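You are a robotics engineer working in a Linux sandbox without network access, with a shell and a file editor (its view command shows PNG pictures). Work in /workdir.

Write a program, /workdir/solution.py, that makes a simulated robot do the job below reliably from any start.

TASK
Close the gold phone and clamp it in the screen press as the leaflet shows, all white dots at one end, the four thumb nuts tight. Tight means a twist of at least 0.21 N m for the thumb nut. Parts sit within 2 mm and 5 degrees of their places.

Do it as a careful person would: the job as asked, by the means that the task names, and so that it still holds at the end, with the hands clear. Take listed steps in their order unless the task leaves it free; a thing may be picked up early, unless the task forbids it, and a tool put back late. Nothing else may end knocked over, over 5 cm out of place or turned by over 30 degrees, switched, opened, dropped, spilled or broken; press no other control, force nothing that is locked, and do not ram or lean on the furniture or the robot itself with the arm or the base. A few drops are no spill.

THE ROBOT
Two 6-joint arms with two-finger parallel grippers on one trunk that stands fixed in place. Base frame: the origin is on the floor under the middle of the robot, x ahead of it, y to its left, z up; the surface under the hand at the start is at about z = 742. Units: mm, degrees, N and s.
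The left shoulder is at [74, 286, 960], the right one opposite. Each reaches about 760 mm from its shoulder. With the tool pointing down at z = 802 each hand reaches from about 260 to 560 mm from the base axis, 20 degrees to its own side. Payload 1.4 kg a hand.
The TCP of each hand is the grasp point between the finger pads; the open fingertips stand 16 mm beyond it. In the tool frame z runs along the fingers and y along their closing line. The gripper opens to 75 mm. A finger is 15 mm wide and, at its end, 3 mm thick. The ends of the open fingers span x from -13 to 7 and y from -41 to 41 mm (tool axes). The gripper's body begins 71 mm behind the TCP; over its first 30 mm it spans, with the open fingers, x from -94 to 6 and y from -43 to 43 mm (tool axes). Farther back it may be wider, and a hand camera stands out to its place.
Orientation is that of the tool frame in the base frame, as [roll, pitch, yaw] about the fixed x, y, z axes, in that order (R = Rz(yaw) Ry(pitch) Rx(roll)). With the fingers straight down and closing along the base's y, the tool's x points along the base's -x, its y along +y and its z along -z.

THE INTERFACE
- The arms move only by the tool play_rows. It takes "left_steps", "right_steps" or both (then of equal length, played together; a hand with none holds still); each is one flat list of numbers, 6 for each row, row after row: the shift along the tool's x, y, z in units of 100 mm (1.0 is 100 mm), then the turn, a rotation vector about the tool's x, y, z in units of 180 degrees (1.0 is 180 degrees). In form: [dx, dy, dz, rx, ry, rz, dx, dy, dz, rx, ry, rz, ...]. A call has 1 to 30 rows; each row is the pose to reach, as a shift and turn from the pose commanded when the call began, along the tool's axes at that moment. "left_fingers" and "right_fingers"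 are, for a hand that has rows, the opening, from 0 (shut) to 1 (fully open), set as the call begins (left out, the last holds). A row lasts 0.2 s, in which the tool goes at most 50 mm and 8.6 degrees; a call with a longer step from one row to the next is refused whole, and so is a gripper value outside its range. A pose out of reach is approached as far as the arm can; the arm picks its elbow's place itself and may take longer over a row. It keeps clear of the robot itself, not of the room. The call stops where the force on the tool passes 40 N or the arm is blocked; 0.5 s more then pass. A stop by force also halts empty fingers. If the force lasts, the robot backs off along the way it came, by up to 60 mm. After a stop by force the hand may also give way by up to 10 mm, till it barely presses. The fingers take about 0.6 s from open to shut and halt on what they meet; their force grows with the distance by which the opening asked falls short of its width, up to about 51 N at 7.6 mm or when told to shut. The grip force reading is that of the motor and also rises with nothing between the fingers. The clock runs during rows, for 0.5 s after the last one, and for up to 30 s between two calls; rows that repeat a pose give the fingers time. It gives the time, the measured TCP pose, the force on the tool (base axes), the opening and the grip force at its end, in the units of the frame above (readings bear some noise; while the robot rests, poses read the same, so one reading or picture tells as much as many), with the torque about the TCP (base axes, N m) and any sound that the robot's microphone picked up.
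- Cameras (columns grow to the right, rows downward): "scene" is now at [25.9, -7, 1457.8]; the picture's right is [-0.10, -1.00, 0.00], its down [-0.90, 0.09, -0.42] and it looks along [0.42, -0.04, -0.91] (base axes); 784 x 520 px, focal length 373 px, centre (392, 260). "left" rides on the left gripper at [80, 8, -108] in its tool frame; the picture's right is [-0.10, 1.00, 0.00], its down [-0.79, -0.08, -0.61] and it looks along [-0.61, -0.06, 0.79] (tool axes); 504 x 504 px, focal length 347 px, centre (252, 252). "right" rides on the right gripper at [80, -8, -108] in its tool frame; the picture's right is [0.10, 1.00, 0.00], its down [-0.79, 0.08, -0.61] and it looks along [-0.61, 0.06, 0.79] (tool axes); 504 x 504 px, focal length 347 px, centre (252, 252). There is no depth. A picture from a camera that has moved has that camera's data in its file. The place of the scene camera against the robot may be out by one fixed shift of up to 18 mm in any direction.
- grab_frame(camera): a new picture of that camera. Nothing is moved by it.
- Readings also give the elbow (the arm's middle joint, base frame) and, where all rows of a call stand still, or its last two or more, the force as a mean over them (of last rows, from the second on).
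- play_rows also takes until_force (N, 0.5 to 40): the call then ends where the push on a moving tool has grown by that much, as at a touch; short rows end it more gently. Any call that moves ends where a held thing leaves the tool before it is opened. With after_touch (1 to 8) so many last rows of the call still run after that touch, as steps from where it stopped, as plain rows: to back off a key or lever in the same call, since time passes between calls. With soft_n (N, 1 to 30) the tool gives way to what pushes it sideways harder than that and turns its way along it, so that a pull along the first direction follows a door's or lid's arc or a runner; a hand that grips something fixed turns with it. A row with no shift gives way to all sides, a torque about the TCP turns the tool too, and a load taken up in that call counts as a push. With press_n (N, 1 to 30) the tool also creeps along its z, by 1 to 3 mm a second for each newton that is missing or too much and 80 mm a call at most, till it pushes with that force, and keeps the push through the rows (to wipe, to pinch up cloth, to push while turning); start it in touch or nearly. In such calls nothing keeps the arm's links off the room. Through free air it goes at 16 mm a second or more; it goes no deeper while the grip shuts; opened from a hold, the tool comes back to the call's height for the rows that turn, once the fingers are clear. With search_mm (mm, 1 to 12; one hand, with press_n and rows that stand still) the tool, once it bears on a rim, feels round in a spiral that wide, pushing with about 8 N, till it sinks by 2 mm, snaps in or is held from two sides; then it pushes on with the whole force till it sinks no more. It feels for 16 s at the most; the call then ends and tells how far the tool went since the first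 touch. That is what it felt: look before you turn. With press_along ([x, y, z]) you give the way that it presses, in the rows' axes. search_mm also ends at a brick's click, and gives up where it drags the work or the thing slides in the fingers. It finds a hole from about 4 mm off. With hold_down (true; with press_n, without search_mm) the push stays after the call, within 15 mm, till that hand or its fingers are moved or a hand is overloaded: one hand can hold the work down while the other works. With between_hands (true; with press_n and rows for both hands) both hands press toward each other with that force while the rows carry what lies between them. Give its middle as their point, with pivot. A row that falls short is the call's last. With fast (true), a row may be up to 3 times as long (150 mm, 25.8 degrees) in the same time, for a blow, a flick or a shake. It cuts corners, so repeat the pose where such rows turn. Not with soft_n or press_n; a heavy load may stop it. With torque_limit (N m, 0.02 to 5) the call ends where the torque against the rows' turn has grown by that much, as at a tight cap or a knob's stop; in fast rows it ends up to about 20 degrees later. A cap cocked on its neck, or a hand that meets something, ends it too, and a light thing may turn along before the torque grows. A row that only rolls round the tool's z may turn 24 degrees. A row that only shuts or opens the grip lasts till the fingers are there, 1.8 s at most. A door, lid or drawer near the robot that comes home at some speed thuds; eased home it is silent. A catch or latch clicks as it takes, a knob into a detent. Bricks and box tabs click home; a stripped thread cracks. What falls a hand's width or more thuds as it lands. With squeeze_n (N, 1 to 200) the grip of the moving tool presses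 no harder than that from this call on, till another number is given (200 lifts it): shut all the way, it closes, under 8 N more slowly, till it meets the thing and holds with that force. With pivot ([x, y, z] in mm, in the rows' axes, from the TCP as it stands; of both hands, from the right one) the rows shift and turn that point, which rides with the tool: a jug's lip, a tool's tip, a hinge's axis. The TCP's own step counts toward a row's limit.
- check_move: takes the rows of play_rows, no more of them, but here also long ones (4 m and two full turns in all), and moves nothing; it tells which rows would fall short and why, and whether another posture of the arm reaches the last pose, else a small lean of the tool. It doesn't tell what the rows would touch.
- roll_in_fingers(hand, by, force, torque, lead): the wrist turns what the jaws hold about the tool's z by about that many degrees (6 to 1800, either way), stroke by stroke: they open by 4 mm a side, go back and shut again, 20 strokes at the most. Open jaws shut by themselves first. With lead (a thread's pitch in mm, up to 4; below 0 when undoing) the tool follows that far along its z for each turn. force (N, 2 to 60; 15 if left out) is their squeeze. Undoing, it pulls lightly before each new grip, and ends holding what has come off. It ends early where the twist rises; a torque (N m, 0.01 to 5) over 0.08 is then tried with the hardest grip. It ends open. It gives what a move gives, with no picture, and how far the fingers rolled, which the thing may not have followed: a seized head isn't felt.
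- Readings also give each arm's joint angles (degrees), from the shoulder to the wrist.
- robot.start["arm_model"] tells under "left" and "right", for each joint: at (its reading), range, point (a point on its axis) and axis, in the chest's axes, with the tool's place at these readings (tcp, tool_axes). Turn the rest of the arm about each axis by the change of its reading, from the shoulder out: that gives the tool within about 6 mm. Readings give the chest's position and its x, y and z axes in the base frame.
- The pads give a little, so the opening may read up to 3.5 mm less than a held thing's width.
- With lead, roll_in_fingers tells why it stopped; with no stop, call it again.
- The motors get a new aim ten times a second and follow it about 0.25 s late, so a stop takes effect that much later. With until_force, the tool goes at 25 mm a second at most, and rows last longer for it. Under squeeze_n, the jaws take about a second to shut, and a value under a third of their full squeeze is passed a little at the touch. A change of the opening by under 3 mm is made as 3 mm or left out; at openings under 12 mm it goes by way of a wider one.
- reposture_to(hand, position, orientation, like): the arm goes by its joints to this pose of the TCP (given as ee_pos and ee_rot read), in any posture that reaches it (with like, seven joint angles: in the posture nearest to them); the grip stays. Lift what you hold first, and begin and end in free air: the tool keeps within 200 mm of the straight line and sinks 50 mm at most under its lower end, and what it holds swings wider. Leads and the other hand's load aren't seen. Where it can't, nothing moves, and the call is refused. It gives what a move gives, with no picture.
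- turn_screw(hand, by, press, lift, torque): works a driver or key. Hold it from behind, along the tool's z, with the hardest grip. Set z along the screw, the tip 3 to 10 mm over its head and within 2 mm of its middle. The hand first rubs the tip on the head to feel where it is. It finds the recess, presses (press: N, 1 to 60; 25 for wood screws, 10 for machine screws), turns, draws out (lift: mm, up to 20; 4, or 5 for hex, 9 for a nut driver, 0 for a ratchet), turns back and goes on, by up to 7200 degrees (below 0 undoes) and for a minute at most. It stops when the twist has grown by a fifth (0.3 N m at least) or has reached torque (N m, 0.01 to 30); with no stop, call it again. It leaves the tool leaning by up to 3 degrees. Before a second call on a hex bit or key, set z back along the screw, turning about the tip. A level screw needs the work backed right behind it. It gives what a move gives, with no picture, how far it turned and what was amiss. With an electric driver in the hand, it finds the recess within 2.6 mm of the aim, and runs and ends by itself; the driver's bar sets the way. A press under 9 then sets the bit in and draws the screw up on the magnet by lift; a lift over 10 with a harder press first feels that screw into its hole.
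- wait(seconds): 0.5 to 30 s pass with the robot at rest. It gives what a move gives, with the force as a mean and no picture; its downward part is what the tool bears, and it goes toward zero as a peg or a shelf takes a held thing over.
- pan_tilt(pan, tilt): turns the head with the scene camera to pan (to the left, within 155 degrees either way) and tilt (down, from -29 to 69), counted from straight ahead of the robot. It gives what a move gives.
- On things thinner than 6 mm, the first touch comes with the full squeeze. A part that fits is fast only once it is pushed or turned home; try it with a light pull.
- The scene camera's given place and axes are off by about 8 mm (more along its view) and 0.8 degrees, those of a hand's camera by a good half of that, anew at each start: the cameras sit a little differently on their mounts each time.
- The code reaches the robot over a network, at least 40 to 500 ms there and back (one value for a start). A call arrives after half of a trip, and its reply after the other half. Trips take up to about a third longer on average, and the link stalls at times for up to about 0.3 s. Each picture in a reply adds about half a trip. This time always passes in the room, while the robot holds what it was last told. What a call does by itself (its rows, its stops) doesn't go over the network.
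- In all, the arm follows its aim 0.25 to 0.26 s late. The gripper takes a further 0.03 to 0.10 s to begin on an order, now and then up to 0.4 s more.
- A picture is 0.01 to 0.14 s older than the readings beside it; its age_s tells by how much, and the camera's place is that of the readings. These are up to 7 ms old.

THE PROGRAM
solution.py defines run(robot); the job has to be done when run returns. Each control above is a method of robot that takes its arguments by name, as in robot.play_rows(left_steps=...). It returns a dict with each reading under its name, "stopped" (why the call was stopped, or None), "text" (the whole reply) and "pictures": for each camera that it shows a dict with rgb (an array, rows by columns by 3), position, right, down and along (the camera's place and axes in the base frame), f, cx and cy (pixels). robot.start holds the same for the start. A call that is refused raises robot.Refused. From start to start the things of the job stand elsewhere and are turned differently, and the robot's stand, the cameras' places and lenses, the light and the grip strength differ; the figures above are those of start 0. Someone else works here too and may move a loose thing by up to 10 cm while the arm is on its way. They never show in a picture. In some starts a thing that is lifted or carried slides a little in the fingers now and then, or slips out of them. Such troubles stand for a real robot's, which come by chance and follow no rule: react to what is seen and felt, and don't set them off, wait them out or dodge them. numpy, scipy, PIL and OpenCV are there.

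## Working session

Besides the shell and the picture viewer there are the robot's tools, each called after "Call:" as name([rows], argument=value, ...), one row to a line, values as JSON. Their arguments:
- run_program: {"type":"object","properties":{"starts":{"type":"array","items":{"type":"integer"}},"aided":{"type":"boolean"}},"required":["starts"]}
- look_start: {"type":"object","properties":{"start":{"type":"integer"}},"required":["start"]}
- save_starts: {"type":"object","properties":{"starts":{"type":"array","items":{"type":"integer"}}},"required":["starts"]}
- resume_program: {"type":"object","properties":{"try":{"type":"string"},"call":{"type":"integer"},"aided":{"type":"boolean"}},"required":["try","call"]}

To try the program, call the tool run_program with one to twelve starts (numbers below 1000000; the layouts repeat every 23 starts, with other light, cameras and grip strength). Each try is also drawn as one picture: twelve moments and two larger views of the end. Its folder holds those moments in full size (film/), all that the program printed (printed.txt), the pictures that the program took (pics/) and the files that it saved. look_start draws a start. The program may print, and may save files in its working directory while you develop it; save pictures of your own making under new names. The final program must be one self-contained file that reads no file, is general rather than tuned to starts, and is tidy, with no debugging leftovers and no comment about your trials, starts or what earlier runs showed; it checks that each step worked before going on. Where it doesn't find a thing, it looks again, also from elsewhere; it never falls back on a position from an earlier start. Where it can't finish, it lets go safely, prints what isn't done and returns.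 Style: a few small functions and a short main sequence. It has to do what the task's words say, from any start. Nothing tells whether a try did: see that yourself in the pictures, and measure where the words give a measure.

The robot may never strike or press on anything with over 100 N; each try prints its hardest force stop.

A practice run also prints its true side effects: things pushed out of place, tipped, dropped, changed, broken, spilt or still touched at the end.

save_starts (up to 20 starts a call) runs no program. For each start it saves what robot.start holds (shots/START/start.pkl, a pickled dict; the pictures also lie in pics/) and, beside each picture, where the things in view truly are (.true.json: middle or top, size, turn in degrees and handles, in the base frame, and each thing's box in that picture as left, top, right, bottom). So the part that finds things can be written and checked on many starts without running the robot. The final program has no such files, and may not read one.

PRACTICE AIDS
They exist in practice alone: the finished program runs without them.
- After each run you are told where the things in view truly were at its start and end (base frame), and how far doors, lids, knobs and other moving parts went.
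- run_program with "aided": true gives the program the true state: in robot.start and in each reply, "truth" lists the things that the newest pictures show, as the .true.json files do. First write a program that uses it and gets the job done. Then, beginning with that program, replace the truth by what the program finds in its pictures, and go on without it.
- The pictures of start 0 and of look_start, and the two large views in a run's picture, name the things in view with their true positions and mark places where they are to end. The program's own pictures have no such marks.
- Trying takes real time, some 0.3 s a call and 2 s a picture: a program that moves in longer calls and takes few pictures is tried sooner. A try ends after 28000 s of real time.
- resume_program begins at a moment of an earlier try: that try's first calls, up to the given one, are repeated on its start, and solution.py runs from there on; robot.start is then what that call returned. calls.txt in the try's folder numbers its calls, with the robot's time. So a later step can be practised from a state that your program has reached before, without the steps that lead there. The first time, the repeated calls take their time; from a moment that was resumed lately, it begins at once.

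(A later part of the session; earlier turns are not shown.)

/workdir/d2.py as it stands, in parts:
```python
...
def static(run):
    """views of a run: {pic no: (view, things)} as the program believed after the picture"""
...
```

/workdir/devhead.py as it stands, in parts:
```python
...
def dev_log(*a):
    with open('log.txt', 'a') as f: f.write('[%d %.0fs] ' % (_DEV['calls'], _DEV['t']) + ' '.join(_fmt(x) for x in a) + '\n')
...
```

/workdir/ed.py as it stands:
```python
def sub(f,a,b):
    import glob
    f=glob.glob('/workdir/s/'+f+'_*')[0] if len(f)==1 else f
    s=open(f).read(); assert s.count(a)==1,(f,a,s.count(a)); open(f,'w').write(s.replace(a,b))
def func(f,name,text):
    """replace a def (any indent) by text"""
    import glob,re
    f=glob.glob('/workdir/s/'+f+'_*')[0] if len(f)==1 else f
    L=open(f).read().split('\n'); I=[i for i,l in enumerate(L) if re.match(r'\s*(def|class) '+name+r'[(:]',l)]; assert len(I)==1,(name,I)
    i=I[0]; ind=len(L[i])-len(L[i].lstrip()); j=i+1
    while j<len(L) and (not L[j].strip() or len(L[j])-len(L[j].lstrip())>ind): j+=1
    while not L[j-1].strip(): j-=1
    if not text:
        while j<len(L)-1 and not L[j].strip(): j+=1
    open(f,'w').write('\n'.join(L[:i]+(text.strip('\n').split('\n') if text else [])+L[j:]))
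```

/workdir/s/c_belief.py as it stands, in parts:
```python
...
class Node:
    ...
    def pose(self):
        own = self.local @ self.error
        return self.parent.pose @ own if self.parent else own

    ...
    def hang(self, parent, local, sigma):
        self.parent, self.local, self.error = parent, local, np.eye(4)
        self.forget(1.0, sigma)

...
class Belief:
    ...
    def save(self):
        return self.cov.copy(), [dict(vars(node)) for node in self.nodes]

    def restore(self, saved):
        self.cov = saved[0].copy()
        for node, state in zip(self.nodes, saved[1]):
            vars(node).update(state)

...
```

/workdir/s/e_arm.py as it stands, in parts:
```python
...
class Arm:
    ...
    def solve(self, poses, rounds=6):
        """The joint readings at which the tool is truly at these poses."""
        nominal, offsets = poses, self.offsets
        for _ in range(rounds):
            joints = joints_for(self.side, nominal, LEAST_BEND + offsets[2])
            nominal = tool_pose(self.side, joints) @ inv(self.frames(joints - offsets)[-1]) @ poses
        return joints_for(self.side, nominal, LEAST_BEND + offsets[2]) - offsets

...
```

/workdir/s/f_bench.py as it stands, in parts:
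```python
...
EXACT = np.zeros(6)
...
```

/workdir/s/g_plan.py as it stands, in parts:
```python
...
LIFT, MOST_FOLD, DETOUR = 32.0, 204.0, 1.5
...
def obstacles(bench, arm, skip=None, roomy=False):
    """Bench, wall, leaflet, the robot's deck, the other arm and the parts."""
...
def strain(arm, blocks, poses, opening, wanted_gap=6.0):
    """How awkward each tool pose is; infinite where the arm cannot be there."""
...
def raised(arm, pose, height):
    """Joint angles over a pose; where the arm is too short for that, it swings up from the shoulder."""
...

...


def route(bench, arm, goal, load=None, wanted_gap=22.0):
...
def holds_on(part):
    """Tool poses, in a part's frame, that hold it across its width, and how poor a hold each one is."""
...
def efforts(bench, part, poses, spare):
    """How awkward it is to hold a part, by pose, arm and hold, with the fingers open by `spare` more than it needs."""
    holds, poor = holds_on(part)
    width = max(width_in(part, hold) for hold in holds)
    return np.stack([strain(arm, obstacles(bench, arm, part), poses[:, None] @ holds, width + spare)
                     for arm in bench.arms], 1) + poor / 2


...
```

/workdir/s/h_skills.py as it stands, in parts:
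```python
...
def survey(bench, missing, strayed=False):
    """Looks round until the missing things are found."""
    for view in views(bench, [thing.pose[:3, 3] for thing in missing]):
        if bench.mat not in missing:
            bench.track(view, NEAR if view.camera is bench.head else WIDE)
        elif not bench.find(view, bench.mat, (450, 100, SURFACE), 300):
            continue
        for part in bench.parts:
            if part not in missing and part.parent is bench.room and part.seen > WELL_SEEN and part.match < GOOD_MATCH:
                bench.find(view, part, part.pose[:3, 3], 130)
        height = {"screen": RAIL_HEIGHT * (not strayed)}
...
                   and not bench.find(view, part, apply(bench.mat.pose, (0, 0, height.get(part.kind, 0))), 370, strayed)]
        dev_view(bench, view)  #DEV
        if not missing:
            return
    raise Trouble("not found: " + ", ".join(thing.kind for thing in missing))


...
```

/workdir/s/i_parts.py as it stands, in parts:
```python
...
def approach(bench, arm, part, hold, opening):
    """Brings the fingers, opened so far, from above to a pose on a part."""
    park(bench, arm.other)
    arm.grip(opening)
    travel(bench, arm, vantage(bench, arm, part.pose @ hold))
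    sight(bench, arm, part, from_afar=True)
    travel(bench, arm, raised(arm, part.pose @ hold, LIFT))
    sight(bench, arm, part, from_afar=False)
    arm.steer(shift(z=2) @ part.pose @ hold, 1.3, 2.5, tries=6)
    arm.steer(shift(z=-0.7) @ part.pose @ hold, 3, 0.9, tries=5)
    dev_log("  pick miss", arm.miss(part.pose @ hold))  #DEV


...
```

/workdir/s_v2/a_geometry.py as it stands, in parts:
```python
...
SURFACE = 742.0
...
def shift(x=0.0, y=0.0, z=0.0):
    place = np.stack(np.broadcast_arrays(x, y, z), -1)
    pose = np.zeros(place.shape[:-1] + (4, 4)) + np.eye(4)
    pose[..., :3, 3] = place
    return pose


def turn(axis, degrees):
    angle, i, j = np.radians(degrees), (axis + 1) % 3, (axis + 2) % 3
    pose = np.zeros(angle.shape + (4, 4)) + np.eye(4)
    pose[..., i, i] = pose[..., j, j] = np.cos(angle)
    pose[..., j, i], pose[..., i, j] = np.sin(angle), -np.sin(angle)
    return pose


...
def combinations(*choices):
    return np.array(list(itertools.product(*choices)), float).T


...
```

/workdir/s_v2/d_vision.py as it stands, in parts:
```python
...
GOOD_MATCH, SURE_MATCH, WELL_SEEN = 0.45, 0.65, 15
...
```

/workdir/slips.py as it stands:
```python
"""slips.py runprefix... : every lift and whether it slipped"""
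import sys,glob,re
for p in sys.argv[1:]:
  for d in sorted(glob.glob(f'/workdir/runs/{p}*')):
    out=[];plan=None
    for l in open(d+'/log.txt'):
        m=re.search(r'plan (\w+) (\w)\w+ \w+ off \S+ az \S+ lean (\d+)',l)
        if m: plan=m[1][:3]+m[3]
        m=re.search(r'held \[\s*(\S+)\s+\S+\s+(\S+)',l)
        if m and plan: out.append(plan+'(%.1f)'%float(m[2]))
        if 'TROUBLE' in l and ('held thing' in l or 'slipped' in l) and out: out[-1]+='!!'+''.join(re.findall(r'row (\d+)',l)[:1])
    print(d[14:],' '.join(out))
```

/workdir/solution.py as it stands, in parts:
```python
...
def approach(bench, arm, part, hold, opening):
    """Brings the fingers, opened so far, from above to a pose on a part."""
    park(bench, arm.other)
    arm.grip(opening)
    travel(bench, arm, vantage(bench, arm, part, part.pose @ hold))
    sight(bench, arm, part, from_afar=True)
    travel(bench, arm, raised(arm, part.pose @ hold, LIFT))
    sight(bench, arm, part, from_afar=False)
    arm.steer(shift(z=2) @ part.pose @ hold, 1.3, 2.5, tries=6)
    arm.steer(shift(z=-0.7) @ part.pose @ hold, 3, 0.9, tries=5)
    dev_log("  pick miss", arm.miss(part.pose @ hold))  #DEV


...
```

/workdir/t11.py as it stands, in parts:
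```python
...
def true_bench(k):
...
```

```bash
cd /workdir
python3 - <<'E' 2>&1 | tail
from ed import *
func('g','vantage','''
def vantage(bench, arm, pose):
    """Joint angles, on the way to a pose, at which the hand's camera has a good view of what is there."""
    azimuth, lean, distance = combinations(np.arange(0, 360, 20), (-12, 0, 12, 24, 36), (70, 100, 135, 170))
    poses = shift(*pose[:3, 3]) @ turn(Z, azimuth) @ turn(Y, 180 - lean) @ shift(z=-distance)
    over_deck = np.maximum(0, 230 - (poses @ arm.camera.local)[:, 0, 3])
    cost = (strain(arm, obstacles(bench, arm, roomy=True), poses, arm.opening, 30) + over_deck / 30 + np.abs(lean) / 50
            + np.abs(distance - 100) / 200 + norm(poses[:, :3, 1] - pose[:3, 1], axis=1) / 2)
    dev_log("vantage", cost.min(), azimuth[cost.argmin()], lean[cost.argmin()], distance[cost.argmin()])  #DEV
    return arm.solve(poses[cost.argmin()]) if np.isfinite(cost.min()) else raised(arm, pose, LIFT)
''')
sub('i','vantage(bench, arm, part, part.pose @ hold)','vantage(bench, arm, part.pose @ hold)')
sub('h','''        missing = [part for part in bench.parts if part in missing
''','''        missing = [part for part in bench.parts if part in missing and not (part.seen > WELL_SEEN and part.match > 0.85)
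''')
E
cat > t14.py <<'E'
from t11 import *
g=static('022_start1'); v,T=g(9); M=[t for t in T if t.name=='mat'][0].pose; S=[t for t in T if t.name=='screen'][0].pose
def tb(k):
    b=true_bench(k); s=b.parts[4]
    if s.pose[2,3]<0: return None
    sp=shift(*s.pose[:2,3],SURFACE)@turn(Z,45.)
    b.mat.hang(b.room,sp@shift(*-(inv(M)@S)[:2,3]),EXACT); b.rails.hang(b.room,sp,EXACT); return b
if __name__=='__main__':
  for k in range(23):
    b=tb(k)
    if not b: print(k,'-'); continue
    out=[]
    for p in b.parts[1:]:
        if p.pose[2,3]<0: continue
        E=efforts(b,p,p.pose[None],10)[0]
        if E.min()>2:
            o=min([q for q in b.parts[1:] if q is not p],key=lambda q:norm(q.pose[:3,3]-p.pose[:3,3])); sv=b.belief.save(); o.hang(b.room,shift(z=-742),EXACT)
            out.append('%s %.1f w/o %s %.1f'%(p.kind,E.min(),o.kind,efforts(b,p,p.pose[None],10).min())); b.belief.restore(sv)
        elif p.pose[0,3]<240:
            a,h=np.unravel_index(E.argmin(),E.shape); vantage(b,b.arms[a],p.pose@holds_on(p)[0][h])
    print(k,out)
E
python3 t14.py 2>&1 | tail -40 | tr '\n' ';'
```

```text
vantage 0.81 260.00 0.00 170.00;0 [];1 ['screen inf w/o phone inf'];2 ['screen inf w/o phone inf'];3 ['screen inf w/o phone inf', 'phone 2.5 w/o screen 2.5'];4 [];5 ['board inf w/o screen inf'];vantage 0.38 300.00 -12.00 100.00;6 ['screen 3.1 w/o board 3.1', 'board inf w/o screen inf'];vantage 0.37 300.00 -12.00 100.00;7 ['nut 2.0 w/o board 2.0'];vantage 1.17 100.00 0.00 170.00;8 [];9 ['screen 2.0 w/o phone 2.0'];vantage 0.33 320.00 -12.00 100.00;10 [];vantage 0.41 300.00 -12.00 100.00;11 [];12 [];vantage 0.79 300.00 -12.00 100.00;13 [];vantage 0.38 300.00 -12.00 100.00;14 ['screen inf w/o phone inf'];15 ['screen 2.2 w/o phone 2.2'];16 ['screen 2.5 w/o phone 2.5'];17 ['screen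 2.7 w/o phone 2.7'];vantage 0.38 300.00 -12.00 100.00;18 [];vantage 0.62 280.00 0.00 135.00;19 [];20 ['screen 2.0 w/o phone 2.0', 'battery inf w/o nut inf'];21 [];22 [];
```

```bash
cd /workdir && ls && wc -l s/*.py
```

```text
G.json
ba.py
ba0.pkl
build.py
d2.py
dev.py
devhead.py
ed.py
errdata.py
fit.py
fl.sh
geo.py
jj.py
lg.sh
limit.txt
mont.py
nplot.py
nutturns.py
ny.py
pics
r1.py
r2.py
r3.py
refit.py
resume.txt
runs
s
s_v1
s_v2
shots
slips.py
solution.py
src
start0
sv.py
t1.py
t10.py
t11.py
t12.py
t13.py
t14.py
t2.py
t3.py
t4.py
t5.py
t6.py
t7.py
t8.py
t9.py
tab.py
tr.py
tt.py
tw.sh
x1.py
x2.py
x3.py
x4.py
x5.py
x6.py
x7.py
zoom.py
  114 s/a_geometry.py
  119 s/b_shapes.py
   69 s/c_belief.py
  272 s/d_vision.py
  159 s/e_arm.py
  123 s/f_bench.py
  222 s/g_plan.py
   91 s/h_skills.py
  208 s/i_parts.py
  135 s/j_nuts.py
   53 s/z_main.py
 1565 total
```

```bash
cd /workdir && cat s/a_*.py s/b_*.py s/c_*.py
```

```text
"""Closes the gold phone and clamps it in the screen press.

Shape models are matched to the pictures. One Kalman filter holds the places of the parts and the errors of
the arms and cameras, so that every picture improves both. Units: mm, degrees, N and N m.
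"""
import itertools

import cv2
import numpy as np
from numpy.linalg import inv, norm
from scipy import fft
from scipy.linalg import block_diag
from scipy.ndimage import gaussian_filter1d, maximum_filter1d
from scipy.optimize import linprog
from scipy.spatial import ConvexHull
from scipy.spatial.transform import Rotation

X, Y, Z = 0, 1, 2
SURFACE = 742.0


class Trouble(Exception):
    """A step did not work out."""


# ---------------------------------------------------------------- poses, singly or in stacks

def shift(x=0.0, y=0.0, z=0.0):
    place = np.stack(np.broadcast_arrays(x, y, z), -1)
    pose = np.zeros(place.shape[:-1] + (4, 4)) + np.eye(4)
    pose[..., :3, 3] = place
    return pose


def turn(axis, degrees):
    angle, i, j = np.radians(degrees), (axis + 1) % 3, (axis + 2) % 3
    pose = np.zeros(angle.shape + (4, 4)) + np.eye(4)
    pose[..., i, i] = pose[..., j, j] = np.cos(angle)
    pose[..., j, i], pose[..., i, j] = np.sin(angle), -np.sin(angle)
    return pose


def apply(pose, points):
    place = pose[:3, 3] if pose.ndim == 2 else pose[..., None, :3, 3]
    return np.asarray(points, float) @ pose[..., :3, :3].swapaxes(-1, -2) + place


def to_twist(pose):
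    return np.r_[pose[:3, 3], np.degrees(Rotation.from_matrix(pose[:3, :3]).as_rotvec())]


def from_axes(axes, place):
    pose = shift(*place)
    pose[:3, :3] = axes
    return pose


def from_twist(twist):
    return from_axes(cv2.Rodrigues(np.radians(twist[3:]))[0], twist[:3])


def heading(pose):
    return np.degrees(np.arctan2(pose[1, 0], pose[0, 0]))


def tilt(pose):
    return np.degrees(np.arccos(min(1.0, pose[2, 2])))


def bearing_of(side, points):
    x, y, _ = np.moveaxis(points - np.array(SHOULDER[side]), -1, 0)
    return np.degrees(np.arctan2(y, x))


def levelled(pose, height):
    return shift(*pose[:2, 3], height) @ turn(Z, heading(pose))


def combinations(*choices):
    return np.array(list(itertools.product(*choices)), float).T


# ---------------------------------------------------------------- arm kinematics

SHOULDER = {"left": (60.0, 300.0, 960.0), "right": (60.0, -300.0, 960.0)}
CRANK, UPPER_ARM, FOREARM, WRIST, TOOL = 20.0, 264.0, 252.24, 74.0, (44.0, 0.0, 166.3)
AXES = (Z, Y, Y, Y, X, Z)
JOINT_LOW = np.array([-135.0, -80.0, 20.0, -70.0, -84.0, -115.0])
JOINT_HIGH = np.array([135.0, 112.0, 155.0, 98.0, 84.0, 115.0])


def link_steps(side, joints, forearm=FOREARM):
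    """The steps from frame to frame: shoulder, six joints, tool."""
    offsets = ((0, 0, 0), (CRANK, 0, 0), (0, 0, UPPER_ARM), (0, 0, forearm), (0, 0, WRIST), (0, 0, 0))
    moving = [shift(*offsets[k]) @ turn(AXES[k], joints[..., k]) for k in range(6)]
    return [shift(*SHOULDER[side]), *moving, shift(*TOOL)]


def tool_pose(side, joints):
    return list(itertools.accumulate(link_steps(side, joints), np.matmul))[-1]


def joints_for(side, pose, least_bend=0.0):
    """Joint angles for a tool pose; where the arm is too short, it points at it."""
    x, y, z = np.moveaxis(pose[..., :3, 3] - pose[..., :3, :3] @ TOOL - SHOULDER[side], -1, 0)
    bearing = np.arctan2(y, x)
    hand = turn(Z, -np.degrees(bearing)) @ pose
    pitch = np.arctan2(hand[..., 0, 2], hand[..., 2, 2]) % (2 * np.pi)
    out, up = np.hypot(x, y) - CRANK - WRIST * np.sin(pitch), z - WRIST * np.cos(pitch)
    bend = np.arccos(np.clip((out ** 2 + up ** 2 - UPPER_ARM ** 2 - FOREARM ** 2) / (2 * UPPER_ARM * FOREARM), -1, 1))
    bend = np.maximum(bend, np.radians(least_bend))
    rise = np.arctan2(out, up) - np.arctan2(FOREARM * np.sin(bend), UPPER_ARM + FOREARM * np.cos(bend))
    swing, roll = -np.arcsin(np.clip(hand[..., 1, 2], -1, 1)), np.arctan2(hand[..., 1, 0], hand[..., 1, 1])
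    return np.degrees(np.stack([bearing, rise, bend, pitch - rise - bend, swing, roll], -1))


# ---------------------------------------------------------------- shapes

class Solid:
    """A convex body of one colour. Upright faces are darker by `shade`; `trust` weighs its edges."""

    def __init__(self, corners, colour, shade=0.65, trust=1.0):
        self.corners, self.trust = np.array(corners, float), trust
        hull = ConvexHull(self.corners)
        self.planes, face = np.unique(hull.equations.round(6) + 0.0, axis=0, return_inverse=True)
        face, normals = face.ravel(), self.planes[:, :3]
        self.colours = np.outer(shade + (1 - shade) * np.abs(normals[:, 2]), colour)
        self.edges = [(*self.corners[np.delete(hull.simplices[i], k)], normals[face[i]], normals[face[j]])
                      for i, near in enumerate(hull.neighbors) for k, j in enumerate(near) if face[i] < face[j]]

    def samples(self, spacing):
        """Rows of point, edge direction, the two face normals and weight."""
        printed = np.ptp(self.corners[:, 2]) < 0.25
        for a, b, one, other in self.edges:
            length = norm(b - a)
            if self.trust and length > 0.3 and not (printed and max(one[2], other[2]) < 0.9):
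                count, weight = max(1, round(length / spacing)), self.trust * min(1, length / spacing)
                for k in range(count):
                    yield [*(a + (b - a) * (k + 0.5) / count), *((b - a) / length), *one, *other, weight]


class Shape:
    """Solids that move as one: the main body, the mark that tells its ends apart, and the rest."""

    def __init__(self, spacing, *solids):
        self.solids = solids
        self.samples = np.array([row for solid in solids for row in solid.samples(spacing)]).reshape(-1, 13)
        self.half, self.face = solids[0].corners.max(0)[:2], solids[0].corners[:, 2].max()
        self.top = max(solid.corners[:, 2].max() for solid in solids)

    def grid(self, along, across, height):
        """Points spread over its outline."""
        return combinations(np.linspace(-1, 1, along), np.linspace(-1, 1, across), (1,)).T * (*self.half, height)


def prism(outline, low, high, colour, **look):
    return Solid([(x, y, z) for x, y in outline for z in (low, high)], colour, **look)


def box(x0, x1, y0, y1):
    return np.array([(x0, y0), (x1, y0), (x1, y1), (x0, y1)], float)


def disc(x, y, radius, step=30):
    angle = np.radians(np.arange(0, 360, step))
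    return np.stack([x + radius * np.cos(angle), y + radius * np.sin(angle)], 1)


def rounded(length, width, radius):
    angle = np.radians([90 * corner + 30 * k for corner in range(4) for k in range(4)])
    middles = np.repeat(CORNERS, 4, 0) * (np.array([length, width]) / 2 - radius)
    return middles + radius * np.stack([np.cos(angle), np.sin(angle)], 1)


def rim(outer, inner, low, high, colour, **look):
    return [prism([outer[k - 1], outer[k], inner[k], inner[k - 1]], low, high, colour, **look)
            for k in range(len(outer))]


def corner_guides(middle, half, leg, thick, low, high):
    x, y = half
    legs = box(x, x + thick, y - leg, y + thick), box(x - leg, x, y, y + thick)
    return [prism(one * corner + middle, low, high, BLACK, shade=0.9) for corner in CORNERS for one in legs]


def finger(side):
    tip = [(x, y, 16) for x in (7, -5) for y in (0, 2)]
    knee = [(6.5, 0, -11), (6.5, 7.3, -11), (-25, 0.8, -11), (-25, 7, -11)]
    root = [(6.5, 3, -61), (6.5, 24, -61), (6.5, 24, -52), (-70, 3, -45), (-70, 24, -45), (-70, 3, -61)]
    return Shape(1.5, Solid(np.array(tip + knee) * (1, side, 1), CHARCOAL, shade=1),
                 Solid(np.array(knee + root) * (1, side, 1), CHARCOAL, shade=1, trust=0.3))


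BLACK, CHARCOAL, WHITE, STEEL = (30, 30, 30), (45, 45, 45), (220, 218, 210), (170, 170, 170)
CORNERS = np.array([(1, 1), (-1, 1), (-1, -1), (1, -1)])
STUDS, STUD_TOP, GUIDE_TOP, RAIL_HEIGHT = CORNERS * (72.0, 45.0), 55.0, 24.0, 7.0
BOARD_POCKET, BATTERY_POCKET = (-39.0, -3.0), (20.0, 0.0)
SHAPES = {
    "mat": Shape(10, prism(box(-175, 175, -277.5, 277.5), -2, 0, (105, 105, 105), shade=0.8, trust=0.3),
                 prism(box(-205, 440, -308, 295), -30, -2, WHITE, trust=0)),
    "base": Shape(3, prism(rounded(179.7, 121.5, 7.4), 3, 16, (165, 55, 50)),
                  prism(disc(-79, 0, 7.4), 16, 16.2, WHITE),
                  *corner_guides((0, 0), (62.9, 29.8), 16, 3.4, 16, GUIDE_TOP),
                  *[prism(disc(*stud, 4), 16, 36, (140, 90, 85), shade=0.8, trust=0) for stud in STUDS],
                  *[prism(disc(*stud, 4), 36, STUD_TOP, STEEL, shade=0.8, trust=0.6) for stud in STUDS]),
    "plate": Shape(3, prism(box(-84, 84, -56, 56), 0, 5, (190, 190, 195), shade=0.55),
                   prism(disc(0, 0, 14), 12, 27, CHARCOAL),
                   *[prism(disc(*stud, 5), 5, 5.1, CHARCOAL) for stud in STUDS]),
    "pad": Shape(2.5, prism(rounded(123.8, 57.8, 6.5), 1.1, 5, (235, 95, 45), shade=0.75)),
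    "screen": Shape(2.5, prism(rounded(123.8, 57.7, 6.4), 1.2, 3, (42, 42, 42), shade=0.9, trust=0.6),
                    prism(disc(-56, 18, 3.3), 3, 3.1, WHITE, trust=3),
                    prism(box(-57, -55.1, -5.6, 5.6), 3, 3.1, (150, 150, 150), trust=2)),
    "phone": Shape(2.5, prism(rounded(123.5, 57.5, 7), 1, 1.1, (150, 125, 85), trust=0),
                   prism(disc(-52.1, 22.1, 3.15), 1.3, 1.5, WHITE),
                   *rim(rounded(124, 58, 7), rounded(120.4, 54.4, 5.2), 1.2, 6.4, (200, 170, 115), shade=0.42, trust=0.6),
                   prism(rounded(116, 49.7, 3), 1.1, 1.3, (85, 85, 87), trust=0.3),
                   *corner_guides(BOARD_POCKET, (15.5, 18.5), 7, 1.6, 1.3, 2.2),
                   *corner_guides(BATTERY_POCKET, (34.6, 17.5), 10, 1.6, 1.3, 2.2)),
    "battery": Shape(2, prism(box(-33.6, 33.6, -16.8, 16.8), 1.1, 2.7, STEEL, trust=0),
                     prism(box(21.6, 30.3, -14.9, 14.9), 4, 4.1, (60, 120, 205)),
                     prism(box(-27.9, 33.7, -16.9, 16.9), 0.7, 4, (175, 175, 178), shade=0.55),
                     prism(box(-34, -27.9, -17, 17), 1, 2.8, (205, 135, 55), shade=0.85)),
    "nut": Shape(1.5, prism(disc(0, 0, 13.8, 15), 5, 15, (170, 130, 55), shade=0.6),
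                 prism(disc(0, 0, 4.2), 15, 15.1, (30, 22, 10), trust=0.7)),
    "board": Shape(1.5, prism(box(-14.85, 14.85, -17.9, 17.9), 0.3, 2.3, (35, 85, 50), shade=0.75),
                   prism(box(8.45, 13.7, -7.2, 7.2), 2.3, 2.5, (200, 110, 45)),
                   prism(box(-13, 5.1, -16.15, 16.15), 2.3, 4, (150, 148, 142), shade=0.5)),
    "rails": Shape(3, *[prism(box(x - 3, x + 3, -25, 25), 0, RAIL_HEIGHT, CHARCOAL, trust=0) for x in (40, -40)]),
}
SYMMETRY = {"pad": 180, "plate": 180, "nut": 8}
FINGERS = {side: finger(side) for side in (1, -1)}
PALM = Shape(1, prism(box(-94, 9, -90, 90), -100, -55, CHARCOAL, trust=0))
DECK = Shape(1, prism(box(-200, 178, -455, 455), 870, 895, CHARCOAL, trust=0))


# ---------------------------------------------------------------- belief

class Node:
    """A frame that hangs on a parent frame; `error` is what the pictures have taught about it."""

    def __init__(self, belief, parent, local, sigma, shape=None, kind="robot"):
        self.belief, self.shape, self.kind = belief, shape, kind
        self.rows = slice(len(belief.cov), len(belief.cov) + 6)
        belief.nodes.append(self)
        belief.cov = np.pad(belief.cov, (0, 6))
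        self.seen = self.match = self.wound = 0.0
        self.hang(parent, local, sigma)

    @property
    def pose(self):
        own = self.local @ self.error
        return self.parent.pose @ own if self.parent else own

    def rests_on(self, other):
        return bool(self.parent) and (self.parent is other or self.parent.rests_on(other))

    def hang(self, parent, local, sigma):
        self.parent, self.local, self.error = parent, local, np.eye(4)
        self.forget(1.0, sigma)

    def hand_over(self, parent, sigma):
        self.hang(parent, inv(parent.pose) @ self.pose, sigma)

    def forget(self, share, sigma):
        """Lets a share of what was learnt fade back to zero, give or take `sigma`."""
        kept = np.sqrt(1 - share)
        self.error = from_twist(kept * to_twist(self.error))
        self.belief.cov[self.rows] *= kept
        self.belief.cov[:, self.rows] *= kept
        self.doubt(np.sqrt(share) * np.array(sigma))

    def doubt(self, sigma):
        self.belief.cov[self.rows, self.rows] += np.diag(np.square(sigma))

    def jacobian(self, frame):
        """How all errors move this node, as a twist in `frame`."""
        result, back, node = np.zeros((6, len(self.belief.cov))), inv(frame), self
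        while node:
            pose = back @ node.pose
            result[:, node.rows] = np.kron(np.eye(2), pose[:3, :3])
            result[:3, node.rows][:, 3:] = np.radians(np.cross(pose[:3, 3], pose[:3, :3].T).T)
            node = node.parent
        return result


class Belief:
    """All frames and the joint covariance of their errors."""

    def __init__(self):
        self.nodes, self.cov = [], np.zeros((0, 0))

    def save(self):
        return self.cov.copy(), [dict(vars(node)) for node in self.nodes]

    def restore(self, saved):
        self.cov = saved[0].copy()
        for node, state in zip(self.nodes, saved[1]):
            vars(node).update(state)

    def nudge(self, change):
        for node in self.nodes:
            node.error = node.error @ from_twist(change[node.rows])
```

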